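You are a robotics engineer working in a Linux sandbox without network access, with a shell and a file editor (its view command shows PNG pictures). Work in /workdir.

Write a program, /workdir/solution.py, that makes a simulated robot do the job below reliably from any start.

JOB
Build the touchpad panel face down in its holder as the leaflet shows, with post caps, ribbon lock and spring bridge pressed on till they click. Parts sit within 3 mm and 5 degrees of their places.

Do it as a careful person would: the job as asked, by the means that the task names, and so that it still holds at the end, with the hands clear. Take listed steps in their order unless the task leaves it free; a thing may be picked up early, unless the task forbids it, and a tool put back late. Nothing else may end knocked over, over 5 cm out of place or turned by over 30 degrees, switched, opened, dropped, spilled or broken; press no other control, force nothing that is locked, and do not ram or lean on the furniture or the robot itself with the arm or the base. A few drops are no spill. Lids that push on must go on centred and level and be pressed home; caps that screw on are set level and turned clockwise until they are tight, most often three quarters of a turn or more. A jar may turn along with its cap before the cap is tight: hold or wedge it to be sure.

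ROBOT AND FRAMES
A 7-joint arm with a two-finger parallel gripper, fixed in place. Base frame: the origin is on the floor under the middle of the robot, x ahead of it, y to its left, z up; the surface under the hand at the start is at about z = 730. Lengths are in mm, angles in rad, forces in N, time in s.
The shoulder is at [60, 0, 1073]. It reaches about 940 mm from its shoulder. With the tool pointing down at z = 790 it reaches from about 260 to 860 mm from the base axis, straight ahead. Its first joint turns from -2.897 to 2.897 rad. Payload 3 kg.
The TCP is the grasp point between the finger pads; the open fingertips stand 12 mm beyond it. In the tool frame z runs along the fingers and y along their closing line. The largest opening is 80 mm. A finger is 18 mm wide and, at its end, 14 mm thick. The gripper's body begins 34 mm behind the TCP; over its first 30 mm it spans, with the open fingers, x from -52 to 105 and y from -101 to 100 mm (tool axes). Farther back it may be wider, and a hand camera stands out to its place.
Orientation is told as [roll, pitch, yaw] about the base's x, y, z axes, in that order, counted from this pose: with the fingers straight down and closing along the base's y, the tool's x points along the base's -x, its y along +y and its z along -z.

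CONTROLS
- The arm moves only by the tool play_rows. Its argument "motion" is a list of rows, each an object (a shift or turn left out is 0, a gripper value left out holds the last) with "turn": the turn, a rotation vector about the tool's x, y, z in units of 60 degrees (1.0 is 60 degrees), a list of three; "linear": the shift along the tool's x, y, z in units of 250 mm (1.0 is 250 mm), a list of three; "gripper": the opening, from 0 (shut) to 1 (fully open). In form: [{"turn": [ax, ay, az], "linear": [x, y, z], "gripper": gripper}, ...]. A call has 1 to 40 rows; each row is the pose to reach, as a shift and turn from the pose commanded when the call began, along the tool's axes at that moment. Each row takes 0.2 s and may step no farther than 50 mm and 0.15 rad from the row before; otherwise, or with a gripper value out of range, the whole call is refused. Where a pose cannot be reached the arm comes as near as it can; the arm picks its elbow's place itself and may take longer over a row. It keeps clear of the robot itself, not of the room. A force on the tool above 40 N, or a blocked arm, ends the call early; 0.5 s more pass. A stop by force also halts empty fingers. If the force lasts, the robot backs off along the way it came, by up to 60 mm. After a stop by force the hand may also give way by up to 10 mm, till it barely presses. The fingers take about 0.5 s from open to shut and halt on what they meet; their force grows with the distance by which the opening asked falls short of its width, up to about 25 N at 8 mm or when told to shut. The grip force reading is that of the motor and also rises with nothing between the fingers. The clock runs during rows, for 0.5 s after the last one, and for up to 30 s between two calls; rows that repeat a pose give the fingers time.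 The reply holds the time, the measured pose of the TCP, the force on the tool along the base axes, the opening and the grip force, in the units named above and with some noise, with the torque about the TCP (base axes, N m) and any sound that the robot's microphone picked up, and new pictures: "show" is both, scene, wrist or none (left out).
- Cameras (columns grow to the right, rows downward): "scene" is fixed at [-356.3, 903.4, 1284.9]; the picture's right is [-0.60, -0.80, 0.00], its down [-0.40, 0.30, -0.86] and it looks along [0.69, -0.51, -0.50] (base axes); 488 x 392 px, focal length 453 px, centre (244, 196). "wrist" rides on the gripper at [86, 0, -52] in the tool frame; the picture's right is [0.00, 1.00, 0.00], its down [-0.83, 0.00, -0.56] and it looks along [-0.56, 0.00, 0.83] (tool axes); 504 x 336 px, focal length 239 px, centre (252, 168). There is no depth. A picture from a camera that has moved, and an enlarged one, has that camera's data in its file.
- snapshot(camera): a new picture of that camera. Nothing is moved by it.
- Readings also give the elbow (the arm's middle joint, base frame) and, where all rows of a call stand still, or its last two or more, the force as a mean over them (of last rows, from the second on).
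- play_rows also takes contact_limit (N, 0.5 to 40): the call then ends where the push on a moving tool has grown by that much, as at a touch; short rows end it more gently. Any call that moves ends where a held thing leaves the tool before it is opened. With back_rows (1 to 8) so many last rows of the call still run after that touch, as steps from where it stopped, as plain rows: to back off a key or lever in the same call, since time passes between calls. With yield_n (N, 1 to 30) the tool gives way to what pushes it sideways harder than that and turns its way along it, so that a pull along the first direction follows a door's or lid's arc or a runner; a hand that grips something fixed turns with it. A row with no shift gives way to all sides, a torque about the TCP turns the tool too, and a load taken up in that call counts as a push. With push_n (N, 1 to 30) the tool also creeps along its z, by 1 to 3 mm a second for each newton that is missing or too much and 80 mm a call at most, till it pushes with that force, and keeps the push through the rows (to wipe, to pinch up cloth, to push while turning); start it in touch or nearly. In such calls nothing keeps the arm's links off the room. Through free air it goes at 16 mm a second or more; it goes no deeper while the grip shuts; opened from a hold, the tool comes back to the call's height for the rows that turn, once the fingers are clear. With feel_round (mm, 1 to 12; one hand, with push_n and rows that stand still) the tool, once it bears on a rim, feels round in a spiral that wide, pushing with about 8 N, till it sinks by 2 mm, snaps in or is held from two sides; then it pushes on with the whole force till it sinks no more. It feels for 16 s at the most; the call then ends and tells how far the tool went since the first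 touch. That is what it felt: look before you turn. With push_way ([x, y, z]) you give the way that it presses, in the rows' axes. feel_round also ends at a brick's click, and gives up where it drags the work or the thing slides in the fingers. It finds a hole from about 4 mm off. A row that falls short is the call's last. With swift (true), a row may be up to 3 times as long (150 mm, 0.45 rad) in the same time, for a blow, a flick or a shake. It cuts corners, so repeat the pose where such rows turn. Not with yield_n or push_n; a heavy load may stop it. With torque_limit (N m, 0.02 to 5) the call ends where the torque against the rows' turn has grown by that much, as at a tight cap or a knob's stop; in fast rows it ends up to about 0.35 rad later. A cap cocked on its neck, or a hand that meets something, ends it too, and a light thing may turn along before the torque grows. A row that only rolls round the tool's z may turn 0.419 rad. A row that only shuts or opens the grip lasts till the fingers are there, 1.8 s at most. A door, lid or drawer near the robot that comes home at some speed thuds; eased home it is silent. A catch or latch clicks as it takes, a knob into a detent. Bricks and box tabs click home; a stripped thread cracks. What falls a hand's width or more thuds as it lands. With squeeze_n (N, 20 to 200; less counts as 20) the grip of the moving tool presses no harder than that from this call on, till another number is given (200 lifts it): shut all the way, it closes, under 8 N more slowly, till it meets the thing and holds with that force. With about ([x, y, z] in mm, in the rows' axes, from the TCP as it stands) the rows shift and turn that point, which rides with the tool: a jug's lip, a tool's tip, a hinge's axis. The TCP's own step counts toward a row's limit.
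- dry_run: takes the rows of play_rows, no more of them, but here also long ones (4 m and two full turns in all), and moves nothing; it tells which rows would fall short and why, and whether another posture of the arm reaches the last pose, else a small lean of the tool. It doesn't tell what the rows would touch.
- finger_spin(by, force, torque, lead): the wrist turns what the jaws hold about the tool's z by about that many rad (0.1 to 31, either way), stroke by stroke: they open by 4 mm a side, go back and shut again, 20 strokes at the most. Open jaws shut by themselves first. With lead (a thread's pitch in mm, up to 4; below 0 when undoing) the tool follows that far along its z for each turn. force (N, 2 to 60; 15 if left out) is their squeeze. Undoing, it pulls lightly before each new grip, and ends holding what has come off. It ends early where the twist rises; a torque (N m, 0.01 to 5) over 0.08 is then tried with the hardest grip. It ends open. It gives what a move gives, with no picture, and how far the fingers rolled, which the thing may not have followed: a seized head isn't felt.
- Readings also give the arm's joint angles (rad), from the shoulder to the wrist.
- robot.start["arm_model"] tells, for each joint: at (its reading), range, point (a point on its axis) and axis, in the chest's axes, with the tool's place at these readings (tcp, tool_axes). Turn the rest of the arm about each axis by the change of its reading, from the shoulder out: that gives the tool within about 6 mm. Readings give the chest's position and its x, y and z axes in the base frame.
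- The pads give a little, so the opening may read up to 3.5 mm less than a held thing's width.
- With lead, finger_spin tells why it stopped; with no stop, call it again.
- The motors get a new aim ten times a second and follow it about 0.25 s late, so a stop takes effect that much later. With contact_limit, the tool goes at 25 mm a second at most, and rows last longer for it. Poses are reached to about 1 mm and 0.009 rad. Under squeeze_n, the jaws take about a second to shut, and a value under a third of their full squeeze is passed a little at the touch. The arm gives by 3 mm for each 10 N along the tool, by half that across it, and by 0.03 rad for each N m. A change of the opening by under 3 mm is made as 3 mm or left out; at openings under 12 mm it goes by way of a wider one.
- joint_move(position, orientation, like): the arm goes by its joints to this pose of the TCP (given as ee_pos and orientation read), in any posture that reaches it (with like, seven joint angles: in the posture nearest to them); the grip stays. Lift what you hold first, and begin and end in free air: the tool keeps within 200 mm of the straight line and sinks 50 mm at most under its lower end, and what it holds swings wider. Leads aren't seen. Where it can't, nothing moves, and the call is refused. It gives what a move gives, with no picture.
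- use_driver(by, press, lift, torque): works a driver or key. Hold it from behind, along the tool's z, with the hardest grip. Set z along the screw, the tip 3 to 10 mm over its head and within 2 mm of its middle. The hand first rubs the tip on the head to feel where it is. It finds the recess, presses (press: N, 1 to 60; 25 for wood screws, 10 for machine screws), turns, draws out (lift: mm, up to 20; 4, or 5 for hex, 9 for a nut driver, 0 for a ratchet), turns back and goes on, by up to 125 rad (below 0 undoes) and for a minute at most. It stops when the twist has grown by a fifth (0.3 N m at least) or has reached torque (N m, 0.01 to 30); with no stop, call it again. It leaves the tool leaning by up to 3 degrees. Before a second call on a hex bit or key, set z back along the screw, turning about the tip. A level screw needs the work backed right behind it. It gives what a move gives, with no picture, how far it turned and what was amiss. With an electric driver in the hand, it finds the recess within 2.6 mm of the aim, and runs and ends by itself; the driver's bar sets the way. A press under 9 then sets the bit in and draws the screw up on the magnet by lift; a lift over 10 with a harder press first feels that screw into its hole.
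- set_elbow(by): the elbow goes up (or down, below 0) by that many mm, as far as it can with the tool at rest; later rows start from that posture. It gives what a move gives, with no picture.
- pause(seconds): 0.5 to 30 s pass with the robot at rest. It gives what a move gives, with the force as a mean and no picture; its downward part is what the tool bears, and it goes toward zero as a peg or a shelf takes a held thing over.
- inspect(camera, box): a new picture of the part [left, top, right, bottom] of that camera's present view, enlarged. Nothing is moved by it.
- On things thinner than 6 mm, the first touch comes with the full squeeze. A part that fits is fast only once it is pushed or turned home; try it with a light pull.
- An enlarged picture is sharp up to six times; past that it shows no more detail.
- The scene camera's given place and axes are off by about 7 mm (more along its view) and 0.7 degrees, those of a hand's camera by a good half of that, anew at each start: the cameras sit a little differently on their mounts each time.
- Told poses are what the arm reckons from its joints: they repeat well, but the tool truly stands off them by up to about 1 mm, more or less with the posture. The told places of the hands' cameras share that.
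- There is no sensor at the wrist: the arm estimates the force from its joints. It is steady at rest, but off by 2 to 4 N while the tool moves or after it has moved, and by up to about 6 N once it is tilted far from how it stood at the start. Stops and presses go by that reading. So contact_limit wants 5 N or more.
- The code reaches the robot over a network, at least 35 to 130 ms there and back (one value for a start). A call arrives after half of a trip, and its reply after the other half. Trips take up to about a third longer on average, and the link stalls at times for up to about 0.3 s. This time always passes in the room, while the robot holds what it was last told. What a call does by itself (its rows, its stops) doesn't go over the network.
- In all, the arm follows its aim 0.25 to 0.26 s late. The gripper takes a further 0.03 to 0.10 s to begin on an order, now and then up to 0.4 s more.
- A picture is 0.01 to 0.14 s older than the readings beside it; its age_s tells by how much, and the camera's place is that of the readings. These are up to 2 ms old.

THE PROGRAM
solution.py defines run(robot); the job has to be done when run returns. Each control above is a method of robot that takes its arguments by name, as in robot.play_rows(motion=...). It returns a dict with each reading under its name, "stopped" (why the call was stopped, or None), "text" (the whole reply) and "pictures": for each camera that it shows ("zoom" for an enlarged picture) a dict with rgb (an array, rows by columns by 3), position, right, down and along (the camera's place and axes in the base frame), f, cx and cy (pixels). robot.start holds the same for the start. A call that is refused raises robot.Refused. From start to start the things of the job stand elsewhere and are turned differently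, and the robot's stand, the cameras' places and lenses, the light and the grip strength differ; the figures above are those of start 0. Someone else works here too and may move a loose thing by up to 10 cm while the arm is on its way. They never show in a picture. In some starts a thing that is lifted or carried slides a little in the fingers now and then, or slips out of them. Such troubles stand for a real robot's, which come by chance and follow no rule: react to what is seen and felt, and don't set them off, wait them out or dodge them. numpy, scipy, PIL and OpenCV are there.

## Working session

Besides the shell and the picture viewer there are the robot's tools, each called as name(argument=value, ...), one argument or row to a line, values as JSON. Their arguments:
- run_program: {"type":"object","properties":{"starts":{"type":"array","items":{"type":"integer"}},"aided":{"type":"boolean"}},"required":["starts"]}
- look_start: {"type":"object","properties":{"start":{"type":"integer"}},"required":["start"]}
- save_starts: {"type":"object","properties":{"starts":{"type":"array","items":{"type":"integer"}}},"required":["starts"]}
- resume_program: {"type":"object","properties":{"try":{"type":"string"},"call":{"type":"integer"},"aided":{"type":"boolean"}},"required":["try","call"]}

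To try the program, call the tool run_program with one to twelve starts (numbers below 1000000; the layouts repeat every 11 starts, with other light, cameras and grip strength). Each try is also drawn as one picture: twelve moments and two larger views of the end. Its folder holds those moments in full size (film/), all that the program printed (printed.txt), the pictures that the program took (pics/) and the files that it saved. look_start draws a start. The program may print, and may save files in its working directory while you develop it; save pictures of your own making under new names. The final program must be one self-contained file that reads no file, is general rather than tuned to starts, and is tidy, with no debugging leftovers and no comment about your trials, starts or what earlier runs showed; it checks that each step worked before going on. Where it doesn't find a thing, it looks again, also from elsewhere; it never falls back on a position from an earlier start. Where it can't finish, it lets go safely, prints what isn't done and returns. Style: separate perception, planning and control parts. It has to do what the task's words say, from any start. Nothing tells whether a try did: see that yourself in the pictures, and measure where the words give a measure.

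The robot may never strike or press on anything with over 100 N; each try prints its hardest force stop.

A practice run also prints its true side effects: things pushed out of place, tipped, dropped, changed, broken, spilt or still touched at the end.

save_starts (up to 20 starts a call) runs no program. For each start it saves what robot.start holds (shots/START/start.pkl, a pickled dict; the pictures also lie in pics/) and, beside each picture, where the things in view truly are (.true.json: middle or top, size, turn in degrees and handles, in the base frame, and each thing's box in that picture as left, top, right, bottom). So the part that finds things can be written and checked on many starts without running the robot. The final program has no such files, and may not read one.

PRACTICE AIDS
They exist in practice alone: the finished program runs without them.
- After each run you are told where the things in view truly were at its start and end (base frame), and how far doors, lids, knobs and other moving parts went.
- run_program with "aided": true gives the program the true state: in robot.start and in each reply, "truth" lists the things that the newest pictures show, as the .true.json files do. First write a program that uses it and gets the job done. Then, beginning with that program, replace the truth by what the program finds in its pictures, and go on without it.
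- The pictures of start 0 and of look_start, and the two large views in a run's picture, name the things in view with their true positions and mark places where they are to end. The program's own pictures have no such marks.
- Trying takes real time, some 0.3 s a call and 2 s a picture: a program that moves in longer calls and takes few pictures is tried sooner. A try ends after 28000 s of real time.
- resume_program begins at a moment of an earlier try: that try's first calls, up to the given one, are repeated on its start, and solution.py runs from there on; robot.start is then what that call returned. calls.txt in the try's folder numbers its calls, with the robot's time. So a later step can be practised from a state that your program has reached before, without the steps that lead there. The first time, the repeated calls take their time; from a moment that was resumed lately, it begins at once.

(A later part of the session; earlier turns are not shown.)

```bash
cd /workdir && cat src/f_planning.py src/g_control.py
```

```text
# ---------------------------------------------------------------------------
# Planning: the arm's postures
# ---------------------------------------------------------------------------

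class Kinematics:
    """Postures with the elbow straight over the line from the shoulder to the hand."""
    MOVING = [0, 1, 3, 4, 5, 6]
    LEAST_ELBOW_BEND = 0.6

    def __init__(self, start):
        model = start["arm_model"]
        chest = pose(start["chest position"])
        chest[:3, :3] = np.transpose(start["chest axes"])
        tool = pose(model["tcp"])
        tool[:3, :3] = Rotation.from_matrix(np.transpose(model["tool_axes"])).as_matrix()
        self.tool = chest @ tool
        self.home = np.array(model["at"])
        self.limits = np.array(model["range"]) + [0.04, -0.04]
        self.limits[3, 0] = self.LEAST_ELBOW_BEND
        self.points = apply(chest, model["point"])
        self.axes = unit(np.array(model["axis"]) @ chest[:3, :3].T)
        self.shoulder = self.points[0]
        self.wrist = apply(inverse(self.tool), self.points[5])
        self.span = norm(np.diff(self.points[[1, 3, 5]], axis=0), 1).sum()

    def forward(self, joints):
        """The tool's pose, and a point and the axis of each joint."""
        turns = Rotation.from_rotvec(self.axes * (joints - self.home)[:, None]).as_matrix()
        motion, points, axes = np.eye(4), [], []
        for point, axis, turn in zip(self.points, self.axes, turns):
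            points.append(apply(motion, point))
            axes.append(motion[:3, :3] @ axis)
            step = np.eye(4)
            step[:3, :3], step[:3, 3] = turn, point - turn @ point
            motion = motion @ step
        return motion @ self.tool, np.array(points), np.array(axes)

    def bearing(self, position):
        return np.arctan2(position[1] - self.shoulder[1], position[0] - self.shoulder[0])

    def distance(self, position):
        return norm(np.asarray(position)[:2] - self.shoulder[:2])

    def may_reach(self, position):
        return self.distance(position) < 900

    def spans(self, target):
        """Whether the stretched arm is long enough. The wrist lies on a circle round the tool's axis."""
        shoulder = apply(inverse(target), self.shoulder)
        return np.hypot(norm(shoulder[:2]) - norm(self.wrist[:2]), shoulder[2] - self.wrist[2]) < self.span

    def solve(self, target):
        """The joint angles for this pose of the tool, or None."""
        if not self.spans(target):
            return None
        bearing = self.bearing(target[:3, 3])
        joints = np.array([bearing, 0.4, 0, 1.6, 0, np.pi - 2, wrap(bearing - yaw_of(target), -3.93)])
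        for _ in range(25):
            tool, points, axes = self.forward(joints)
            error = np.r_[(target[:3, 3] - tool[:3, 3]) / 300, turn_of(target @ inverse(tool))]
            if norm(error) < 1e-3:
                inside = np.all((joints > self.limits[:, 0]) & (joints < self.limits[:, 1]))
                return joints if inside else None
            rates = np.c_[np.cross(axes, tool[:3, 3] - points) / 300, axes][self.MOVING].T
            step = np.linalg.solve(rates.T @ rates + 1e-4 * np.eye(6), rates.T @ error)
            joints[self.MOVING] += step * min(1, 0.6 / norm(step))
            joints[3] = max(joints[3], self.LEAST_ELBOW_BEND - 0.05)
        return None


# ---------------------------------------------------------------------------
# Planning: grasps and routes
# ---------------------------------------------------------------------------

class NoWay(Failure):
    """The hand cannot get there."""


APPROACH = pose((0, 0, -65))
RELEASE = 7.0
NO_LOAD = np.zeros((0, 3))


@dataclass
class Grasp:
    """The tool's pose in a part's frame, the part's pose in the tool's frame once the
    fingers have shut, the width between them then, and the opening to come with."""
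    tool: np.ndarray
    held: np.ndarray
    width: float
    opening: float


def squared(kind, turn):
    """The turn that shutting the fingers brings a grasp to, with the width and length of what they hold there."""
    if not kind.turns:
        return turn, kind.grip.width, kind.grip.length
    quarters = round(turn / (np.pi / 2))
    return (quarters * np.pi / 2, *np.roll([kind.grip.width, kind.grip.length], quarters))


def grasp_on(kind, turn=0.0, lean=0.0, offset=0.0, roll=0.0, short=0.0, rise=0.0):
    """The kind's grip, turned about the vertical and leaning about the closing line. It may come offset along
    that line and rolled out of it (shutting takes out both), short of the middle by a share, and higher up."""
    def tool(turn, roll):
        pads = inverse(kind.lie) @ level_pose(kind.grip.x, 0, tips + 6, kind.grip.turn + np.pi / 2 + turn)
        leaning = tool_pose((-np.sign(lean) * short * min(length, 30), 0, 0), 0, lean)
        return pads @ leaning @ pose(turn=(roll, 0, 0)) @ pose((0, 0, -6))

    square, width, length = squared(kind, turn)
    cos, sin = np.cos(turn - square), abs(np.sin(turn - square))
    opening = min(width * cos + length * sin, (width + 18 * sin) / cos) + 2 * abs(offset) + (10 if offset else 14)
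    tips = max(kind.grip.tips + rise, 1 + abs(roll) * (opening / 2 + 7) + roll * offset)
    return Grasp(tool(turn, roll) @ pose((0, offset, 0)), inverse(tool(square, 0)), width, opening)


def crookedness(kind, turn, lean, offset, roll, short, rise):
    """How far a grasp is from the plain one; infinite where the part would spin out of it."""
    square, width, length = squared(kind, turn)
    skew = abs(turn - square)
    if skew > 0.5 * np.arctan2(length, width):
        return np.inf
    return (2 * abs(lean) + abs(offset) / 20 + 8 * abs(roll) + 4 * short + rise / 3
            + 2 * skew * (1 + kind.size.max() / 60) + (width != kind.grip.width))


class Planner:
    """Chooses grasps and routes that the arm reaches and that keep it clear of all that is known."""

    def __init__(self, kinematics, world, mount):
        self.kinematics, self.world, self.mount = kinematics, world, mount
        self.hand = hand_body(mount).skin

    def clearance(self, joints, opening, obstacles, load=NO_LOAD, most=15.0):
        """The gap round the hand, the forearm and the load (points in the tool's frame)."""
        tool, pivots, _ = self.kinematics.forward(joints)
        points = apply(tool, np.vstack([self.hand, fingers(round(opening)).skin, load]))
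        forearm = np.linspace(pivots[3], pivots[5], 6)
        above_table = points[:len(self.hand), 2].min() - self.world.table_z - 3
        return min([above_table] + [distance(points, *thing, most) for thing in obstacles]
                   + [distance(forearm, *thing, most + 70) - 70 for thing in obstacles[-3:]])

    def stance(self, tool, opening, obstacles, load=NO_LOAD):
        """The cost of coming to this pose along the fingers, infinite where that cannot be done."""
        there = self.kinematics.solve(tool)
        room = 0 if there is None else self.clearance(there, opening, obstacles, load)
        before = self.kinematics.solve(tool @ APPROACH) if room > 0.5 else None
        if before is None:
            return np.inf
        room = min([room] + [self.clearance(there + share * (before - there), opening, obstacles) for share in (0.3, 1)])
        return 0.3 * abs(there[6]) + 0.5 * abs(there[4]) + 8 / room if room > 0.5 else np.inf

    def all_round(self, item, count):
        """Turns of the item's grip, starting from one that is square to the item, or to the table."""
        first = 0 if item.kind.turns else yaw_of(self.world.bench) - yaw_of(item.base)
        return first + np.arange(count) * 2 * np.pi / count

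    def to_seat(self, item, seat):
        """The best upright grasp of the item, with its pose on the seat; or None."""
        kind, obstacles = item.kind, self.world.obstacles(but=item)
        grasps = [grasp_on(kind, turn) for turn in self.all_round(item, 2 if kind.turns else 24)]
        options = sorted(((self.stance(item.pose @ grasp.tool, grasp.opening, obstacles), grasp) for grasp in grasps),
                         key=lambda option: option[0])
        plans = [(np.inf, None, None)]
        for cost, grasp in options[:2 if kind.turns else 1]:
            ends = {0: np.arange(4) * np.pi / 2 - yaw_of(grasp.tool), 1: [0], 2: [0, np.pi]}[kind.turns]
            for goal in (seat @ level_pose(0, 0, 0, end) for end in ends if cost < np.inf):
                release = self.stance(goal @ grasp.tool, grasp.width + RELEASE, obstacles)
                plans.append((cost + 2 * release, grasp, goal))
        cost, grasp, goal = min(plans, key=lambda plan: plan[0])
        return (grasp, goal) if cost < np.inf else None

    def any_grasp(self, item):
        """The least crooked grasp of an item that cannot be taken upright, or None."""
        kind, obstacles = item.kind, self.world.obstacles(but=item)
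        choices = product(self.all_round(item, 48), np.arange(-8, 9) * 0.1, np.arange(-4, 5) * 6,
                          np.arange(-3, 4) * 0.06, (0, 0.25), (0, 3))
        least, best = 12.0, None
        for penalty, choice in sorted((crookedness(kind, *choice), choice) for choice in choices)[:40000]:
            if penalty + 0.6 > least:
                break
            grasp = grasp_on(kind, *choice)
            if grasp.opening <= 80:
                between = np.linspace((0, -grasp.opening / 2, 9), (0, grasp.opening / 2, 9), 12)
                cost = penalty + self.stance(item.pose @ grasp.tool, grasp.opening, obstacles, between)
                if cost < least:
                    least, best = cost, grasp
                    best.dbg = np.round(choice, 2).tolist(), round(float(cost), 1)  #DBG
        return best

    def tipping(self, item):
        """For a fallen item on the table: a grasp that leans one way, and the pose to let go of it in, with the
        hand leaning the other way. From there it drops over toward upright. None where there is no room."""
        kind, obstacles = item.kind, self.world.obstacles(but=item)
        plans = [(1.05, None, None)]
        for turn in self.all_round(item, 2 if kind.turns else 8):
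            grasps = [grasp_on(kind, turn, lean) for lean in np.arange(-15, 16) * 0.05]
            grasps = [grasp for grasp in grasps if self.stance(item.pose @ grasp.tool, grasp.opening, obstacles) < 8]
            for first, last in product(grasps[:1] + grasps[-1:], repeat=2):
                tipped = item.pose @ last.tool @ first.held
                tipped = shifted(tipped, (self.world.table_z - apply(tipped, kind.shape.skin)[:, 2].min()) * UP)
                plans.append((tilt_of(item.pose) - tilt_of(tipped), first, tipped))
        _, grasp, tipped = max(plans, key=lambda plan: plan[0])
        return None if grasp is None else (grasp, tipped)

    def resting_place(self, item, grasp, seat):
        """A free place near the item where it can be set down from this grasp, and from where it can
        go to the seat or, if it has fallen over, be stood up. None where there is no such place."""
        kind, bench, obstacles = item.kind, self.world.bench, self.world.obstacles(but=item)
        grid = apply(bench, [(x, y, 0) for x in range(-400, 401, 20) for y in range(-160, 161, 20)])
        for position in sorted(grid, key=lambda position: norm(position - item.pose[:3, 3])):
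            if self.kinematics.distance(position) > 770:
                continue
            swing = self.kinematics.bearing(position) - self.kinematics.bearing(item.pose[:3, 3])
            for turn in (0, -0.6, 0.6, -1.2, 1.2) if kind.turns else (0,):
                moved = Item(kind, level_pose(*position, yaw_of(item.base) + swing + turn) @ kind.lie, was=item)
                rims = apply(moved.pose, np.vstack(kind.shape.rims))
                if (apply(inverse(bench), rims)[:, 1].min() > self.world.seen_low[1] + 20
                        and min(distance(rims, *thing) for thing in obstacles) > (45 if kind.upright else 12)
                        and self.stance(moved.pose @ inverse(grasp.held), grasp.opening, obstacles) < 3
                        and (self.tipping(moved) if kind.upright else self.to_seat(moved, seat))):
                    return moved.pose
        return None

    def viewpoints(self, point, height):
        """Poses, with the fingers about this high over the point, that give a free view of it from different sides."""
        obstacles = self.world.obstacles()
        for turn in (0.7, -0.7, 2.1, -2.1, 0, np.pi):
            aimed = tool_pose(point + height * UP, self.kinematics.bearing(point) + turn) @ pose((0.67 * height - 51, 0, 0))
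            for tool in (self.raised(aimed, rise, pull) for rise, pull in ((0, 0), (30, 60), (60, 140))):
                camera, joints = tool @ self.mount, self.kinematics.solve(tool)
                way = unit(camera[:3, 3] - point)
                sight = np.linspace(point + 14 * way, camera[:3, 3], 50)
                if (joints is not None and way @ camera[:3, 2] < -0.9 and self.clearance(joints, 80, obstacles) > 10
                        and min(distance(sight, *thing) for thing in obstacles) > 0):
                    yield tool
                    break

    def route(self, joints, target, opening, obstacles, load=NO_LOAD):
        """Poses with their postures, to be gone through by the joints, that lead to the target."""
        def is_clear(postures):
            for a, b in zip(postures, postures[1:]):
                steps = int(np.abs(b - a) @ [40, 35, 25, 25, 10, 12, 6]) + 3
                if any(self.clearance(between, opening, obstacles, load) < margin for between in np.linspace(a, b, steps)[1:-1]):
                    return False
            return True

        start, goal = self.kinematics.forward(joints)[0], self.kinematics.solve(target)
        if goal is None:
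            raise NoWay("a pose is out of reach")
        margin = min([9] + [self.clearance(end, opening, obstacles, load) - 2 for end in (joints, goal)])
        detours = [[]]
        for rise, pull in ((40, 0), (90, 0), (60, 100), (150, 60), (200, 160)):
            over = [self.raised(end, rise, pull) for end in (start, target)]
            detours += [[self.raised(blend(start, target, 0.5), rise, pull)], over[:1], over[1:], over]
        for detour in detours:
            postures = [self.kinematics.solve(via) for via in detour] + [goal]
            if all(posture is not None for posture in postures) and is_clear([joints] + postures):
                return list(zip(detour + [target], postures))
        raise NoWay("there is no clear way")

    def raised(self, tool, rise, pull):
        """The pose lifted, and drawn toward the robot as far as that leaves room."""
        bearing = self.kinematics.bearing(tool[:3, 3])
        pull = min(pull, self.kinematics.distance(tool[:3, 3]) - 380)
        return shifted(tool, (-pull * np.cos(bearing), -pull * np.sin(bearing), rise))

# ---------------------------------------------------------------------------
# Control
# ---------------------------------------------------------------------------

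class Arm:
    """The robot's controls in terms of poses. Rows are laid out from the measured
    pose, so each call also takes out what the one before fell short by."""

    def __init__(self, robot):
        self.robot = robot
        self.clicks = 0
        self.note(robot.start)
        self.mount = inverse(self.pose) @ told_camera(robot.start["pictures"]["wrist"])

    def call(self, control, **arguments):
        try:
            return getattr(self.robot, control)(**arguments)
        except self.robot.Refused as refusal:
            raise Failure(f"{control} was refused: {refusal}") from refusal

    def note(self, reply):
        self.reply = reply
        self.clicks += re.search(r"heard:.*\b(snap|click)", reply["text"]) is not None
        turn = Rotation.from_euler("xyz", reply["orientation"]).as_rotvec()
        self.pose = pose(reply["ee_pos"], turn) @ FINGERS_DOWN
        self.joints = np.array(reply["joint angles"])
        self.opening = reply["opening"]
        return reply

    def play(self, poses, opening=None, **options):
        rows = []
        for target in poses:
            change = inverse(self.pose) @ target
            row = {"linear": (change[:3, 3] / 250).tolist(), "turn": (turn_of(change) / (np.pi / 3)).tolist()}
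            if opening is not None:
                row["gripper"] = float(np.clip(opening / 80, 0, 1))
            rows.append(row)
        return self.note(self.call("play_rows", motion=rows, **options))

    def move(self, target, step=30.0, rest=1, opening=None, **options):
        """Goes straight to the target, by at most step mm a row."""
        change = inverse(self.pose) @ target
        count = int(np.clip(max(norm(change[:3, 3]) / step, norm(turn_of(change)) / 0.12) + 1, 1, 40 - rest))
        poses = [blend(self.pose, target, k / count) for k in range(1, count + 1)]
        return self.play(poses + [target] * rest, opening, **options)

    def shift(self, by, **options):
        return self.move(shifted(self.pose, by), **options)

    def trim(self, target, point, tries=3):
        """The arm reaches its aim only to about a millimetre. This corrects the aim
        till the point (in the tool's frame) is as near its place as the arm can get."""
        for attempt in range(tries):
            miss = apply(inverse(self.pose) @ target, point) - point
            turn = turn_of(inverse(self.pose) @ target)
            miss[2] = 0
            miss[np.abs(miss) < 0.35 + 0.05 * attempt] = 0
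            turn[np.abs(turn) < 0.005 + 0.001 * attempt] = 0
            if not miss.any() and not turn.any():
                return
            self.play([self.pose @ pose(point + miss, turn) @ pose(-point)] * 2)

    def grip(self, opening):
        return self.play([self.pose] * 2, opening)

    def swing(self, target, joints):
        """Goes to the target by the joints, in the posture given."""
        angles = Rotation.from_matrix((target @ FINGERS_DOWN)[:3, :3]).as_euler("xyz")
        return self.note(self.call("joint_move", position=target[:3, 3].tolist(), orientation=angles.tolist(),
                                   like=joints.tolist()))

    def push(self, force, rows, **options):
        """Presses straight down with this force."""
        down = (-UP @ self.pose[:3, :3]).tolist()
        return self.play([self.pose] * rows, push_n=force, push_way=down, **options)

    def ease(self, force):
        """Takes a push off again: the arm has given way to it."""
        self.shift(0.27 * force * UP, step=4, rest=0)

    def draw_back(self, by, **options):
        self.move(self.pose @ pose((0, 0, -by)), step=12, **options)

    def settle(self):
        self.play([self.pose])

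    def look(self, point=None, half=56):
        """A picture from the wrist, enlarged round a point if one is given."""
        if point is None or half > 160:
            raw = self.call("snapshot", camera="wrist")["pictures"]["wrist"]
        else:
            whole = Picture(self.robot.start["pictures"]["wrist"], self.mount, self.pose, self.opening)
            size = np.array([1.5 * half, half])
            middle = np.clip(whole.project(point), size, whole.rgb.shape[1::-1] - size)
            box = np.r_[middle - size, middle + size].astype(int).tolist()
            raw = self.call("inspect", camera="wrist", box=box)["pictures"]["zoom"]
        return Picture(raw, self.mount, self.pose, self.opening)

    def look_from_scene(self):
        raw = self.call("snapshot", camera="scene")["pictures"]["scene"]
        return Picture(raw, inverse(self.pose) @ told_camera(raw), self.pose, self.opening)
```

```bash
cd /workdir && sed -n 1,290p src/h_task.py
```

```text
# ---------------------------------------------------------------------------
# The job: getting about, and looking for things
# ---------------------------------------------------------------------------

ROUGH_TABLE_Z = 730.0


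@dataclass(eq=False)
class Hold:
    """A part in the fingers: its pose in the tool's frame, their opening on it, and the pose last seen."""
    kind: Kind
    pose: np.ndarray
    opening: float
    seen: np.ndarray = None


class Scout:
    """Moves the hand about the table and keeps track of what is on it."""
    SURVEY = [(260, -20, 0), (260, -200, 0), (0, -200, 0), (-260, -200, 0), (-260, -20, 0)]
    FURTHER_SURVEY = [(0, -50, 0), (380, -100, -0.6), (380, 60, 0.3), (130, 20, -1.2), (-130, 20, 1.2),
                      (-380, 60, -0.3), (-380, -100, 0.6), (-130, -130, 0), (130, -130, 0)]
    SURE_MERIT = 0.42

    def __init__(self, robot):
        self.arm = Arm(robot)
        self.kinematics = Kinematics(robot.start)
        self.world = self.planner = None
        self.hold = None
        self.stray = None  # a part that is unaccounted for, where it was last

    def check_hold(self):
        hold, arm = self.hold, self.arm
        if hold is not None and (arm.opening < hold.opening - 3.5 or "left the tool" in (arm.reply["stopped"] or "")):
            self.hold, self.stray = None, Item(hold.kind, arm.pose @ hold.pose)
            dbg('DROPPED', hold.kind.name, self.arm.reply['stopped'], apply(inverse(self.world.frame), self.arm.pose[:3, 3]))  #DBG
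            raise Failure(f"the {hold.kind.name} slipped out of the fingers")

    def travel(self, target):
        """Goes to the target by a clear route, with whatever the hand holds."""
        arm = self.arm
        load = NO_LOAD if self.hold is None else apply(self.hold.pose, self.hold.kind.shape.skin)
        for via, joints in self.planner.route(arm.joints, target, arm.opening, self.world.obstacles(), load):
            arm.swing(via, joints)
            dbg('swing', arm.reply['time_s'], arm.reply['stopped'], np.round(arm.joints - joints, 2).tolist() if np.abs(arm.joints - joints).max() > .1 else '')  #DBG
            self.check_hold()
            if arm.reply["stopped"]:
                raise Failure("the arm was stopped on its way")

    def visit(self, targets):
        """Comes to rest at each of the targets in turn, leaving out those that it cannot get to."""
        for target in targets:
            try:
                self.travel(target)
            except NoWay:
                continue
            self.arm.settle()
            yield target

    def lookout(self, position, turn=0.0):
        """A pose high over the table from which the camera looks outward."""
        bearing, radius = self.kinematics.bearing(position), max(self.kinematics.distance(position), 370)
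        place = self.kinematics.shoulder[:2] + radius * np.array([np.cos(bearing), np.sin(bearing)])
        return tool_pose((*place, ROUGH_TABLE_Z + (260 if radius < 520 else 225)), bearing + turn)

    def swing_to_lookout(self, position):
        """Goes to a lookout while nothing is known yet of what stands on the table."""
        target = self.lookout(position)
        joints = self.kinematics.solve(target)
        if joints is not None:
            self.arm.swing(target, joints)
            self.arm.settle()

    def find_frame(self):
        """Leaves the hand over the frame. Gives the frame's pose and a picture of it."""
        arm, shoulder = self.arm, self.kinematics.shoulder
        glances = [arm.look_from_scene, arm.look]
        for bearing in (None, None, 0.0, 0.6, 1.2, -0.5):
            if bearing is not None:
                self.swing_to_lookout(shoulder + [np.cos(bearing), np.sin(bearing), 0])
            frame = spot_frame(glances.pop(0)() if glances else arm.look(), ROUGH_TABLE_Z, (400, 150), 650)
            if frame is None:
                continue
            self.swing_to_lookout(frame[:3, 3] - 190 * unit((frame[:3, 3] - shoulder) * [1, 1, 0]))
            picture = arm.look()
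            frame = spot_frame(picture, ROUGH_TABLE_Z, frame[:2, 3], 200)
            if frame is not None:
                frame = fit(picture, FRAME, frame, (4, 4, 0.5, 0.002, 0.002, 0.04), [picture.hand]).pose
                if fit(picture, FRAME, frame, LOOSE, [picture.hand]).support > 0.5:
                    return level_pose(*frame[:3, 3], yaw_of(frame)), picture
        raise Failure("the frame was not found")

    def get_bearings(self):
        """Finds the frame and the leaflet, and measures how the camera sits on the hand."""
        arm = self.arm
        frame, overview = self.find_frame()
        world = self.world = World(frame, table_tone(overview, frame))
        world.chart(overview)
        self.planner = Planner(self.kinematics, world, arm.mount)
        tag('cal')  #DBG
        sides = ((35, 0, np.pi), (0, 10, np.pi / 2), (-35, 0, 0), (0, -10, -np.pi / 2))
        views = [arm.look() for _ in self.visit(world.bench @ tool_pose((x, y, 100), yaw) for x, y, yaw in sides)]
        arm.grip(25)
        finger_views = views[-1:] + [arm.look(arm.pose[:3, 3])]
        arm.grip(80)
        arm.mount, world.frame = calibrate(views, finger_views, arm.mount, frame)
        self.planner = Planner(self.kinematics, world, arm.mount)
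        dbg('mount', twist_of(arm.mount), 'frame', twist_of(world.frame), [round(fit(p, FRAME, world.frame, ON_LEVEL, [p.hand]).support, 2) for p in views])  #DBG

    def survey(self, kinds):
        """Looks over the table till a loose part has been found for each of these kinds."""
        world, pictures = self.world, []
        wanted = Counter(SPACER if kind is SPRING else kind for kind in kinds)
        tag('survey')  #DBG
        for views in (self.SURVEY, self.FURTHER_SURVEY):
            for _ in self.visit(self.lookout(apply(world.bench, (x, y, 0)), turn) for x, y, turn in views):
                pictures.append(self.arm.look())
                world.chart(pictures[-1])
            if world.leaflet is not None:
                world.leaflet = fit_leaflet(pictures, shifted(world.leaflet, (world.table_z - world.leaflet[2, 3]) * UP))
                dbg('leaflet', twist_of(inverse(world.bench) @ world.leaflet), world.seen_low, world.seen_high)  #DBG
            if world.take_stock(pictures, wanted, self.kinematics.may_reach):
                return

    def give_up_on(self, item, reason):
        """Takes a loose item off the list, to be searched for."""
        self.world.loose.remove(item)
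        self.stray = item
        raise Failure(f"the {item.kind.name} {reason}")

    def examine(self, item):
        """Looks at a loose item from where the hand is and brings it up to date. Tells whether it was as expected."""
        arm, world, size = self.arm, self.world, item.kind.size.max()
        tag(item.kind.name + ' table')  #DBG
        arm.settle()
        near = world.find_again(arm.look(apply(item.pose, 8 * UP), 56 if size < 50 else 84), item, 16) if size < 80 else None
        seen = near = near or world.find_again(arm.look(), item, 130)
        if seen is None:
            for _ in self.visit([self.lookout(self.planner.raised(item.pose, 0, 100)[:3, 3])]):
                seen = world.find_again(arm.look(), item, 150)
        if seen is None:
            self.give_up_on(item, "is not where it was")
        if item.kind.turns == 2 and abs(yaw_of(inverse(item.pose) @ seen.pose)) > np.pi / 2:
            seen.pose = seen.pose @ level_pose(0, 0, 0, np.pi)
        expected = (near is not None and seen.kind is item.kind and gap(seen.pose, item.pose) < 8
                    and abs(yaw_of(inverse(item.pose) @ seen.pose)) < 0.15)
        dbg('examined', seen.kind.name, twist_of(inverse(item.pose) @ seen.pose), expected, err(seen))  #DBG
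        item.kind, item.pose = seen.kind, seen.pose
        return expected

    def close_views(self, item):
        """Pictures of the item from two sides."""
        point, size = item.middle[:3, 3], item.kind.size.max()
        tag('close')  #DBG
        return [self.arm.look(point, max(56, 1.1 * size + 25))
                for _ in islice(self.visit(self.planner.viewpoints(point, 60 + 0.5 * size)), 2)]

    def comb(self, kind, place):
        """What may be a part of this kind, in enlarged pictures round a place. Best first."""
        arm, world, found = self.arm, self.world, []
        tag('comb')  #DBG
        for x, y in sorted(product((0, -105, 105), (0, -125, 125)), key=norm):
            point = place + arm.pose[:3, :2] @ (x, y)
            picture = arm.look(point, 58 + 0.45 * kind.size.max())
            found += [world.weigh([picture], guess) for guess in world.guess_fallen(picture, kind, point, 75, 2)]
            if any(item.merit > 0.55 for item in found):
                break
        kept = []
        for item in sorted(found, key=lambda item: -item.merit):
            if (item.merit > 0.25 and self.kinematics.may_reach(item.pose[:3, 3])
                    and not any(item.overlaps(other) for other in kept)):
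                kept.append(item)
        dbg('combed', [(apply(inverse(world.frame), i.middle[:3, 3]).round().tolist(), round(float(tilt_of(i.pose)), 2), round(float(i.merit), 2)) for i in kept])  #DBG
        return kept

    def search(self, kind, near):
        """Looks for a part that may lie anyhow: near where it was last, then all over the table."""
        world = self.world
        sweep = [(apply(world.bench, (x, y, 0)), 1) for y in (-110, 110) for x in (0, -320, 320)]
        for place, looks in [(near, 3)] + sweep:
            place = np.r_[place[:2], world.level_under(place[None])]
            for _ in islice(self.visit(self.planner.viewpoints(place + 15 * UP, 200)), looks):
                for rough in self.comb(kind, place)[:3]:
                    pictures = self.close_views(rough)
                    guesses = [guess for picture in pictures[:1]
                               for guess in world.guess_fallen(picture, kind, rough.middle[:3, 3], 8 + kind.span / 8, 2)]
                    item = max((world.weigh(pictures, guess) for guess in guesses + [rough] if pictures),
                               key=lambda item: item.merit, default=rough)
                    dbg('identified', apply(inverse(world.frame), item.middle[:3, 3]).round(), round(float(tilt_of(item.pose)), 2), round(float(item.merit), 2), item.dbg, err(item))  #DBG
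                    if item.merit > self.SURE_MERIT:
                        return item
        return None


# ---------------------------------------------------------------------------
# The job: handling loose parts
# ---------------------------------------------------------------------------

class Handler(Scout):
    """Picks parts up from the table, and brings back those that fell."""

    def approach(self, item, grasp):
        self.travel(item.pose @ grasp.tool @ pose((0, 0, -100 if item.kind.size.max() > 150 else -65)))

    def take(self, item, grasp):
        """Comes down on the item and shuts the fingers on it."""
        arm, target = self.arm, item.pose @ grasp.tool
        arm.move(target @ pose((0, 0, item.kind.grip.tips - 37)), opening=grasp.opening)
        arm.move(target, step=5, contact_limit=10)
        miss = twist_of(inverse(target) @ arm.pose)
        if norm(miss[:3]) < 4:
            arm.grip(0)
        dbg('take', arm.reply['time_s'], miss, arm.opening, arm.reply['grasp_force'], arm.reply['stopped'])  #DBG
        if norm(miss[:3]) >= 4 or abs(arm.opening - grasp.width) > 4.5:
            arm.grip(grasp.opening)
            arm.move(target @ APPROACH, step=15)
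            raise Failure(f"the {item.kind.name} could not be gripped")
        self.world.loose = [other for other in self.world.loose if other is not item]
        miss *= [1, 0, 1, 0, 1, 0]
        self.hold, self.stray = Hold(item.kind, inverse(pose(miss[:3], miss[3:])) @ grasp.held, arm.opening), None

    def let_go(self):
        """Opens the fingers a little and draws the hand back along them."""
        self.hold, self.stray = None, Item(self.hold.kind, self.arm.pose @ self.hold.pose)
        self.arm.grip(self.arm.opening + RELEASE + 1)
        self.arm.draw_back(55)

    def lift_off(self):
        self.arm.shift(3 * UP, rest=0)
        self.check_hold()
        self.arm.draw_back(45)
        self.check_hold()

    def set_down(self, place):
        """Puts the lifted part on the table."""
        target = place @ inverse(self.hold.pose)
        self.travel(shifted(target, 35 * UP))
        self.arm.move(shifted(target, 10 * UP), step=15, rest=0)
        self.check_hold()
        self.arm.move(shifted(target, -3 * UP), step=3, contact_limit=7)
        dbg('set down', twist_of(inverse(target) @ self.arm.pose), apply(inverse(self.world.frame), place[:3, 3]).round(), round(float(tilt_of(place)), 2))  #DBG
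        self.check_hold()
        self.let_go()

    def free_place(self, item, grasp, seat):
        place = self.planner.resting_place(item, grasp, seat)
        if place is None:
            raise Failure(f"there is no room to set down the {item.kind.name}")
        return place

    def free_hand(self, seat):
        """Puts back on the table what the fingers hold, and leaves them open, clear of everything."""
        arm, hold = self.arm, self.hold
        if hold is not None:
            self.lift_off()
            grasp = Grasp(inverse(hold.pose), hold.pose, hold.opening, hold.opening + RELEASE + 1)
            self.set_down(self.free_place(Item(hold.kind, arm.pose @ hold.pose), grasp, seat))
        if arm.pose[2, 3] < self.world.table_z + 90:
            arm.shift((self.world.table_z + 90 - arm.pose[2, 3]) * UP, step=15)
        arm.grip(80)

    def recover(self, seat):
        """Finds the stray part and brings it to stand upright on the table."""
        world, planner, kind = self.world, self.planner, self.stray.kind.upright or self.stray.kind
        for _ in range(6):
            item = self.stray = self.search(kind, self.stray.pose[:3, 3])
            if item is None:
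                return
            on_table = world.is_on_table(item)
            if on_table and item.kind is kind:
                self.stray = None
                world.loose.append(Item(kind, level_pose(*item.pose[:2, 3], world.table_z, yaw_of(item.pose))))
                return
            grasp, place = on_table and planner.tipping(item) or (planner.any_grasp(item), None)
            if grasp is None:
                raise Failure(f"the fallen {kind.name} cannot be reached")
            dbg('recover', getattr(grasp, 'dbg', 'tip'))  #DBG
            place = self.free_place(item, grasp, seat) if place is None else place
            self.approach(item, grasp)
            self.take(item, grasp)
            self.lift_off()
            self.set_down(place)
            self.arm.grip(80)
        raise Failure(f"the fallen {kind.name} could not be stood up")

    def candidates(self, kind):
        """The loose parts that may be of this kind, nearest first."""
        loose = sorted(self.world.loose, key=lambda item: gap(item.pose, self.arm.pose))
        found = [item for item in loose if item.kind is kind]
```

```bash
cd /workdir && sed -n 290,530p src/h_task.py; cat dev/x_log.py dev/u.py dev/h10.py
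```

```text
        found = [item for item in loose if item.kind is kind]
        return found or [item for item in loose if kind is SPRING and item.kind is SPACER]

    def fetch(self, kind, seat):
        """Picks up a part of this kind, first moving it to a better place if need be. Gives its pose on the seat."""
        planner = self.planner
        for _ in range(8):
            items = self.candidates(kind)
            if not items:
                self.stray = Item(kind, self.world.frame)
                raise Failure(f"no {kind.name} was found")
            item, plan = next(((item, plan) for item in items if (plan := planner.to_seat(item, seat))), (items[0], None))
            grasp = plan[0] if plan else planner.any_grasp(item)
            if grasp is None:
                self.give_up_on(item, "cannot be reached")
            dbg('fetch', item.kind.name, getattr(grasp, 'dbg', ''), apply(inverse(self.world.bench), item.pose[:3, 3]).round())  #DBG
            self.approach(item, grasp)
            if not self.examine(item) or item.kind is not kind:
                continue
            if plan:
                self.take(item, grasp)
                return plan[1]
            place = self.free_place(item, grasp, seat)
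            self.take(item, grasp)
            self.lift_off()
            self.set_down(place)
            self.world.loose.append(Item(kind, place))
            self.stray = None
        self.stray = Item(kind, self.world.frame)
        raise Failure(f"no {kind.name} could be picked up")


# ---------------------------------------------------------------------------
# The job: fitting the parts
# ---------------------------------------------------------------------------

def differ(a, b, sideways, upward, turn):
    """Whether two poses differ by more than this."""
    twist = twist_of(inverse(a) @ b)
    return norm(twist[:2]) > sideways or abs(twist[2]) > upward or norm(twist[3:]) > turn


class Assembler(Handler):
    """Fits the parts one by one."""
    ATTEMPTS = 8
    PRESS = 27

    def __init__(self, robot):
        super().__init__(robot)
        self.steps = list(STEPS)
        self.clicks_before = 0

    @property
    def clicked(self):
        return self.arm.clicks > self.clicks_before

    def watch_hold(self):
        """Looks how the part lies in the fingers, and follows it if it has slid. Gives the picture."""
        arm, hold = self.arm, self.hold
        size = hold.kind.size.max()
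        picture = arm.look(apply(arm.pose, 12 * UP), 70) if size < 50 else arm.look()
        guess = arm.pose @ hold.pose
        seen = fit(picture, hold.kind.shape, guess, (0.7, 0.4, 2, 0.01, 0.03, 0.01), [picture.hand], arm.pose)
        if seen.support < 0.75:
            wide = fit(picture, hold.kind.shape, guess, (3, 0.4, 3, 0.01, 0.1, 0.01), [picture.hand], arm.pose)
            seen = wide if wide.support > seen.support + 0.12 else seen
        dbg('held', twist_of(inverse(arm.pose) @ seen.pose @ inverse(hold.pose)), round(seen.support, 2), seen.count, err(Item(hold.kind, arm.pose @ hold.pose), arm.pose))  #DBG
        if seen.support > 0.5:
            in_hand = inverse(arm.pose) @ seen.pose
            if size > 105 or differ(in_hand, hold.pose, 2, 3.5, 0.08):
                hold.pose = in_hand
            elif hold.seen is not None and hold.kind is not SPRING:
                hold.pose = in_hand @ inverse(hold.seen) @ hold.pose
            hold.seen = in_hand
        return picture

    def height_over(self, goal):
        return (self.arm.pose @ self.hold.pose)[2, 3] - goal[2, 3]

    def carry(self, goal):
        """Lifts the part clear of all else and brings it over its seat."""
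        arm, world = self.arm, self.world
        tag(self.hold.kind.name + ' gripped')  #DBG
        self.watch_hold()
        level = 12 + max([world.frame[2, 3] + 34] + [item.pose[2, 3] + item.kind.height for item in world.built])
        arm.shift((level - world.table_z) * UP, step=15)
        self.check_hold()
        self.travel(shifted(goal, (level - goal[2, 3]) * UP) @ inverse(self.hold.pose))

    def line_up(self, goal):
        """Sets the held part just over its guides by sight. Gives the seat as it is seen from there."""
        arm, world, kind = self.arm, self.world, self.hold.kind
        arm.move(shifted(goal, (kind.entry + 7) * UP) @ inverse(self.hold.pose), step=12)
        self.check_hold()
        tag(kind.name + ' hand')  #DBG
        picture = self.watch_hold()
        blockers = [picture.hand, (kind.shape, arm.pose @ self.hold.pose)] + [item.solid for item in world.built]
        seen = fit(picture, FRAME, world.frame, (0.6, 0.6, 0.15, 0.001, 0.001, 0.002), blockers)
        dbg('local frame', twist_of(inverse(world.frame) @ seen.pose), round(seen.support, 2), seen.count)  #DBG
        if seen.support > 0.6 and seen.count > 20:
            goal = seen.pose @ inverse(world.frame) @ goal
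        if not kind.turns:
            goal = level_pose(*goal[:3, 3], yaw_of(arm.pose @ self.hold.pose))
        hover = shifted(goal, (kind.entry + 3) * UP) @ inverse(self.hold.pose)
        arm.move(hover)
        self.check_hold()
        arm.trim(hover, self.hold.pose[:3, 3])
        self.check_hold()
        say(self, 'hover', goal)  #DBG
        return goal

    def insert(self, goal):
        """Lowers the held part onto its seat, feeling for the way in if it catches, and presses it
        if it is one that clicks. Tells whether it went in."""
        arm, kind = self.arm, self.hold.kind
        engaged = min(kind.entry - 1.6, 5)
        arm.shift(-(self.height_over(goal) + 3) * UP, step=2.5, contact_limit=7)
        self.check_hold()
        say(self, 'lower', goal)  #DBG
        if self.height_over(goal) > engaged:
            arm.push(10, 4, feel_round=3)
            self.check_hold()
            say(self, 'feel', goal)  #DBG
            sunk = self.height_over(goal) <= engaged + 0.6
            arm.ease(10)
            self.check_hold()
            if not sunk and not (kind.clicks and self.clicked):
                return False
        if kind.clicks and not self.clicked:
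            arm.push(self.PRESS, 8)
            self.check_hold()
            say(self, 'push', goal)  #DBG
            arm.ease(self.PRESS)
            self.check_hold()
        return True

    def mount(self, goal):
        """Puts the held part in its place and lets go of it. Gives that place as it was seen."""
        self.carry(goal)
        for _ in range(3):
            aim = self.line_up(goal)
            if self.insert(aim):
                self.let_go()
                return aim
        raise Failure(f"the {self.hold.kind.name} does not go into its place")

    def press_home(self, kind, goal):
        """Presses a part that has not clicked with the shut fingertips."""
        arm = self.arm
        on_top = tool_pose(apply(goal, (kind.height + 12) * UP), yaw_of(arm.pose))
        arm.grip(0)
        self.travel(shifted(on_top, (kind.entry + 12) * UP))
        arm.move(on_top, step=2.5, contact_limit=7)
        arm.push(30, 10)
        height = arm.pose[2, 3] - on_top[2, 3]
        dbg('pressed', height, self.clicked)  #DBG
        arm.ease(30)
        arm.draw_back(45, opening=60)
        if not self.clicked and height > 1.5:
            raise Failure(f"the {kind.name} does not click")

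    def sits(self, kind, goal, raised=0.0):
        """Whether the part is seen in its place, or raised over it by no more than this."""
        def shown_by(pictures):
            middle = shifted(goal, raised / 2 * UP)
            spread = (1, 1, 1 + raised / 2, 0.01, 0.01, 0.01 if kind.turns else 1e-4)
            seen = fit_together(pictures, kind.shape, middle, spread, [item.solid for item in self.world.built])
            dbg('placed', twist_of(inverse(goal) @ seen.pose), round(seen.support, 2), seen.count, err(Item(kind, goal)))  #DBG
            return seen.support > 0.5 and not differ(middle, seen.pose, 2.5, 2.2 + raised / 2, 0.06)

        tag(kind.name + ' placed')  #DBG
        picture = self.arm.look(apply(goal, 8 * UP), 84) if kind.size.max() < 50 else self.arm.look()
        return shown_by([picture]) or shown_by(self.close_views(Item(kind, goal)))

    def install(self, kind, seat):
        """Fits one part, going on from whatever state the attempt before has left."""
        goal = seat
        if not (self.stray is not None and gap(self.stray.pose, seat) < 15 + kind.size.min() / 2
                and self.sits(kind, seat, kind.entry if kind.clicks else 0)):
            if self.stray is not None:
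                self.recover(seat)
            goal = self.fetch(kind, seat)
            self.clicks_before = self.arm.clicks
            goal = self.mount(goal)
        if kind.clicks and not self.clicked:
            self.press_home(kind, goal)
        self.arm.grip(60)
        if not self.sits(kind, goal):
            raise Failure(f"the {kind.name} does not sit in its place")
        self.world.built.append(Item(kind, goal))
        self.stray = None

    def assemble(self):
        self.get_bearings()
        self.survey(kind for kind, _ in self.steps)
        while self.steps:
            kind, seat = self.steps[0][0], self.world.frame @ pose(self.steps[0][1])
            dbg('STEP', kind.name, self.steps[0][1], self.arm.reply['time_s'])  #DBG
            for attempt in range(self.ATTEMPTS):
                try:
                    if attempt:
                        self.free_hand(seat)
                    if attempt >= 2 and self.stray is None:
                        self.survey(kind for kind, _ in self.steps)
                    self.install(kind, seat)
                    break
                except Failure as failure:
                    dbg('FAIL', failure)  #DBG
                    print(f"Trouble: {failure}.")
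            else:
                raise Failure(f"the {kind.name} could not be fitted")
            self.steps.pop(0)

    def stand_clear(self):
        """Leaves the hand empty and well over the table."""
        if self.world is None:
            return
        try:
            self.free_hand(self.world.frame)
        except Failure:
            if self.hold is not None:
                self.arm.shift(-150 * UP, step=5, contact_limit=7)
                self.let_go()
        self.arm.shift(50 * UP, opening=80)


def run(robot):
    assembler = Assembler(robot)
    try:
        assembler.assemble()
        print("The touchpad panel is built.")
    except Failure as failure:
        print(f"Stopped: {failure}. Not fitted: {', '.join(kind.name for kind, _ in assembler.steps)}.")
    finally:
        assembler.stand_clear()
    finish(assembler)  #DBG


# ---- dev logging
import pickle as _pk, os as _os, traceback as _tb
np.set_printoptions(precision=3,suppress=True,linewidth=200)
_n=[0]; _tag=['']; _truth=[None]; _log=[]
def _f(a):
    if isinstance(a,np.ndarray) and a.shape==(6,): return '[%.1f %.1f %.1f|%.3f %.3f %.3f]'%tuple(a)
    return str(a).replace('np.float64','').replace('np.float32','').replace('array','')
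def dbg(*a):
    with open('log.txt','a') as f: f.write(' '.join(_f(x) for x in a)+'\n')
def tag(t): _tag[0]=t
def err(item,axes=None):
    c=item.middle[:3,3]; T=[t for t in (_truth[0] or []) if t['name']==item.kind.name]
    if not T: return 'T?'
    t=min(T,key=lambda t:norm(np.array(t['centre'])-c)); d=np.array(t['centre'])-c; d[2]=sum(t['foot_top_z'])/2-c[2]
    dy=wrap(np.radians(t['yaw'])-yaw_of(item.pose))
    if item.kind.turns==2: dy=wrap(2*dy)/2
    if axes is not None: d=d@axes[:3,:3]
    return 'T(%.1f %.1f %.1f yaw %.0f tilt %s)'%(*d,np.degrees(dy) if item.kind.turns else 0,t.get('tilt'))
def _extra(r):
    return ' '.join(l for l in r['text'].split('\n')[1:] if l.split(':')[0] not in ('time_s','ee_pos','orientation','wrist_force','moment','opening','grasp_force','joint angles','elbow','chest position','chest axes','mean force','truth') and not l.startswith('joints allow'))[:260]
def say(A,w,goal):
    r=A.arm.reply; dbg(w,r['time_s'],twist_of(inverse(goal)@A.arm.pose@A.hold.pose),'F',r['wrist_force'],r['opening'],r['stopped'] or '',_extra(r))
class _Spy:
    def __init__(s,robot,arm): s._r=robot; s._a=arm
    def __getattr__(s,k):
        v=getattr(s._r,k)
        if k not in('snapshot','inspect'): return v
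        def f(**kw):
            r=v(**kw); a=s._a; _os.makedirs('d',exist_ok=True); _truth[0]=r.get('truth')
            raw=dict(list(r['pictures'].values())[0])
            _pk.dump(dict(pic=raw,tool=a.pose,opening=a.opening,mount=a.mount,truth=r.get('truth'),tag=_tag[0],q=a.joints,t=a.reply['time_s']),open('d/%03d.pkl'%_n[0],'wb'))
            dbg('  pic',_n[0],_tag[0]); _n[0]+=1
            return r
        return f
_init=Arm.__init__
def _i(self,robot): _init(self,robot); self.robot=_Spy(robot,self)
Arm.__init__=_i
def after_loss(A):
    tag('loss'); A.arm.look(); A.arm.look_from_scene()
    k=A.steps[0][0]; dbg('LOSS',[(t['name'],apply(inverse(A.world.frame),t['centre']).round().tolist(),t['tilt']) for t in (_truth[0] or []) if t['name']==k.name])
def finish(A):
    tag('end'); A.arm.look(); dbg('END',A.arm.reply['time_s'])
_run=run
def run(robot):
    try: _run(robot)
    except Exception: dbg('CRASH',_tb.format_exc()); print('CRASH',_tb.format_exc()[-300:])
import sys,glob,pickle,time; sys.path.insert(0,'/workdir/dev')
src=''.join(open(f).read() for f in sorted(glob.glob('/workdir/src/*.py')))
open('/workdir/dev/sol.py','w').write(src)
import sol
sol.dbg=lambda *a:print(*a) if getattr(sol,"V",0) else None
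from sol import *
np.set_printoptions(precision=3,suppress=True,linewidth=160)
from scipy.optimize import least_squares
def ld(f): return pickle.load(open(f,'rb'))
def tool_of(ee,o): return pose(ee)@pose(turn=Rotation.from_euler('xyz',o).as_rotvec())@FINGERS_DOWN
def six(T): return np.r_[T[:3,3],turn_of(T)]
def overlay(p,items,sc=1,blockers=()):
    im=cv2.resize(p.rgb[:,:,::-1].copy(),None,fx=sc,fy=sc,interpolation=cv2.INTER_CUBIC)
    for k,(shape,place) in enumerate(items):
        P,_=visible_edges(p,shape,place,blockers,2000)
        for u in p.project(apply(place,P)):
            cv2.circle(im,(int((u[0]*sc-.5)*16),int((u[1]*sc-.5)*16)),10,[(255,0,255),(0,255,0),(0,255,255),(255,255,0)][k%4],-1,cv2.LINE_AA,4)
    return im
def montage(L,out,nc=3,sc=1):
    h=max(l.shape[0] for l in L); w=max(l.shape[1] for l in L)
    M=np.zeros((h*((len(L)+nc-1)//nc),w*nc,3),np.uint8)
    for i,l in enumerate(L): M[i//nc*h:i//nc*h+l.shape[0],i%nc*w:i%nc*w+l.shape[1]]=l
    if sc!=1: M=cv2.resize(M,None,fx=sc,fy=sc,interpolation=cv2.INTER_AREA)
    cv2.imwrite('/workdir/view/'+out,M)
def label(im,t,y=14):
    im=np.ascontiguousarray(im); cv2.putText(im,str(t),(3,y),0,0.45,(0,0,0),3); cv2.putText(im,str(t),(3,y),0,0.45,(0,255,255),1); return im
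def dimfit(make,par,free,pics,poses,prior=(0.3,0.3,0.2,.002,.002,.003),blockers=None,rads=(6,4,3,2,2)):
    """make(par)->Shape (same row count!); each pic has own pose twist with prior; plus a common (x,y,yaw)."""
    par=dict(par); n=len(pics); prior=np.array(prior); x=np.r_[[par[k] for k in free],np.zeros(3+6*n)]; nf=len(free)
    def un(x):
        q=dict(par); q.update(zip(free,x[:nf])); C=level_pose(x[nf],x[nf+1],0,x[nf+2])
        return q,[poses[i]@C@pose(x[nf+3+6*i:nf+6+6*i],x[nf+6+6*i:nf+9+6*i]) for i in range(n)]
    for rad in rads:
        q,T=un(x); S=make(q); M=[]
        D=[]
        for k in free:
            q2=dict(q); q2[k]+=1e-3; S2=make(q2); D.append((S2.edges[:,:3]-S.edges[:,:3])/1e-3 if S2.edges.shape==S.edges.shape else 0*S.edges[:,:3])
        D=np.array(D); xs=x[:nf].copy()
        for i,p in enumerate(pics):
            P,Tn=visible_edges(p,S,T[i],blockers[i] if blockers else (),3000)
            idx=np.array([np.argmin(((S.edges[:,:6]-np.r_[a,b])**2).sum(1)) for a,b in zip(P,Tn)])
            _,u,nn=edge_frames(p,T[i],P,Tn); o,f=edge_offsets(p,u,nn,rad); M.append((idx[f],(u+nn*o[:,None])[f],nn[f]))
        def res(x):
            q,T=un(x); E=S.edges[:,:3]+np.einsum('k,kni->ni',x[:nf]-xs,D)
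            return np.concatenate([((p.project(apply(t,E[m[0]]))-m[1])*m[2]).sum(1) for p,t,m in zip(pics,T,M)]+[(x[nf+3:]/np.tile(prior,n))*0.5,0.1*(x[:nf]-[par[k] for k in free])])
        x=least_squares(res,x,loss='cauchy',f_scale=max(.5,rad/4),x_scale='jac',max_nfev=25).x
    q,T=un(x); print('res',np.median(abs(res(x))).round(2),{k:round(float(q[k]),2) for k in free})
    return q,T
def pic(run,i,mount=None):
    d=ld(glob.glob(f'/workdir/runs/{run}*/d/%03d.pkl'%i)[0]); p=Picture(d['pic'],d['mount'] if mount is None else mount,d['tool'],d['opening']); p.d=d; return p
def pics(run,tag='',mount=None):
    n=len(glob.glob(f'/workdir/runs/{run}*/d/*.pkl')); o=[]
    for i in range(n):
        d=ld(glob.glob(f'/workdir/runs/{run}*/d/%03d.pkl'%i)[0])
        if tag in d['tag']: p=pic(run,i,mount); p.i=i; o.append(p)
    return o

def nominal(run):
    d=ld(glob.glob(f'/workdir/runs/{run}*/d/000.pkl')[0]); return inverse(d['tool'])@told_camera(d['pic'])
def survey(s):
    S=ld(f'/workdir/runs/009_start{s}/survey.pkl'); P=[]
    for v in S['views']:
        p=Picture(v['pic'],inverse(v['tool'])@told_camera(v['pic']),v['tool'],80); P.append(p)
    return P,ld('/workdir/dev/truth.pkl')[s%11]
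def tpose(t): return level_pose(*t['centre'][:2],t['foot_top_z'][0],np.radians(t['yaw']))
import re
def logvec(l): return np.array([float(x) for x in re.search(r'\[([-\d. ]+)\|([-\d. ]+)\]',l).group(0).strip('[]').replace('|',' ').split()])
def frame_of(run):
    l=[l for l in open(glob.glob(f'/workdir/runs/{run}*/log.txt')[0]) if l.startswith('mount')][0]; v=logvec(l.split('frame')[1]); return pose(v[:3],v[3:])
def calib_mount(run):
    return [p for p in pics(run,'survey')][0].d['mount']
def cal_views(run):
    m=calib_mount(run); P=pics(run,'cal',m); return P
from u import *
from k10 import world_of
st=ld('../shots/0/start.pkl'); K=Kinematics(st)
mount=pose((86,0,-52)); mount[:3,:3]=np.c_[[0,1,0],[-.83,0,-.56],[-.56,0,.83]]
KN={k.name:k for k,_ in STEPS}
def setup(s):
    W,P,T=world_of(s); W.loose=[]
    for t in T:
        if t['name'] in KN:
            it=Item(KN[t['name']],level_pose(*t['centre'][:2],W.table_z,np.radians(t['yaw'])))
            if not any(gap(it.pose,o.pose)<6 for o in W.loose): W.loose.append(it)
    return W,Planner(K,W,mount)
if __name__=='__main__':
 for s in map(int,sys.argv[1:]):
    W,pl=setup(s); F=W.frame; out=[]; t0=time.time(); q=K.solve(tool_pose(F[:3,3]+[0,0,100],0.8))
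    for kind,seat in STEPS:
        it=[i for i in W.loose if i.kind is kind][0]; S=F@pose(seat)
        r=pl.to_seat(it,S)
        if r is None:
            t1=time.time(); g=pl.any_grasp(it)
            pos=apply(inverse(W.bench),it.pose[:3,3])[:2].round()
            if g is None: out.append(f'\n   NO {kind.name} {pos} r{K.distance(it.pose[:3,3]):.0f}'); W.loose.remove(it); continue
            rp=pl.resting_place(it,g,S); qq=K.solve(it.pose@g.tool)
            out.append(f'\n   fetch {kind.name} {pos} r{K.distance(it.pose[:3,3]):.0f} {g.dbg} t{time.time()-t1:.0f} q7 {qq[6]:.1f} clr {pl.clearance(qq,g.opening,W.obstacles(it)):.0f} -> '+('None' if rp is None else str(apply(inverse(W.bench),rp[:3,3])[:2].round())))
            if rp is None: W.loose.remove(it); continue
            it.pose=rp; r=pl.to_seat(it,S)
        g,goal=r; qa=K.solve(it.pose@g.tool); qb=K.solve(goal@g.tool)
        ca,cb=pl.clearance(qa,g.opening,W.obstacles(it)),pl.clearance(qb,kind.grip.width+7,W.obstacles(it))
        r1=pl.route(q,it.pose@g.tool@APPROACH,80,W.obstacles())
        r2=pl.route(r1[-1][1],shifted(goal@g.tool,(0,0,max(kind.entry+8,52-seat[2]))),kind.grip.width,W.obstacles(it),apply(g.held,kind.shape.skin)); q=r2[-1][1]
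        out+=[f'{kind.name.split()[-1][:4]} {ca:.0f}/{cb:.0f} {qb[6]:.0f};']*int(ca<6 or cb<2 or abs(qb[6])>2.5)
        W.loose.remove(it); W.built.append(Item(kind,goal))
    print(s%11,'%.1fs'%(time.time()-t0),*out)
```

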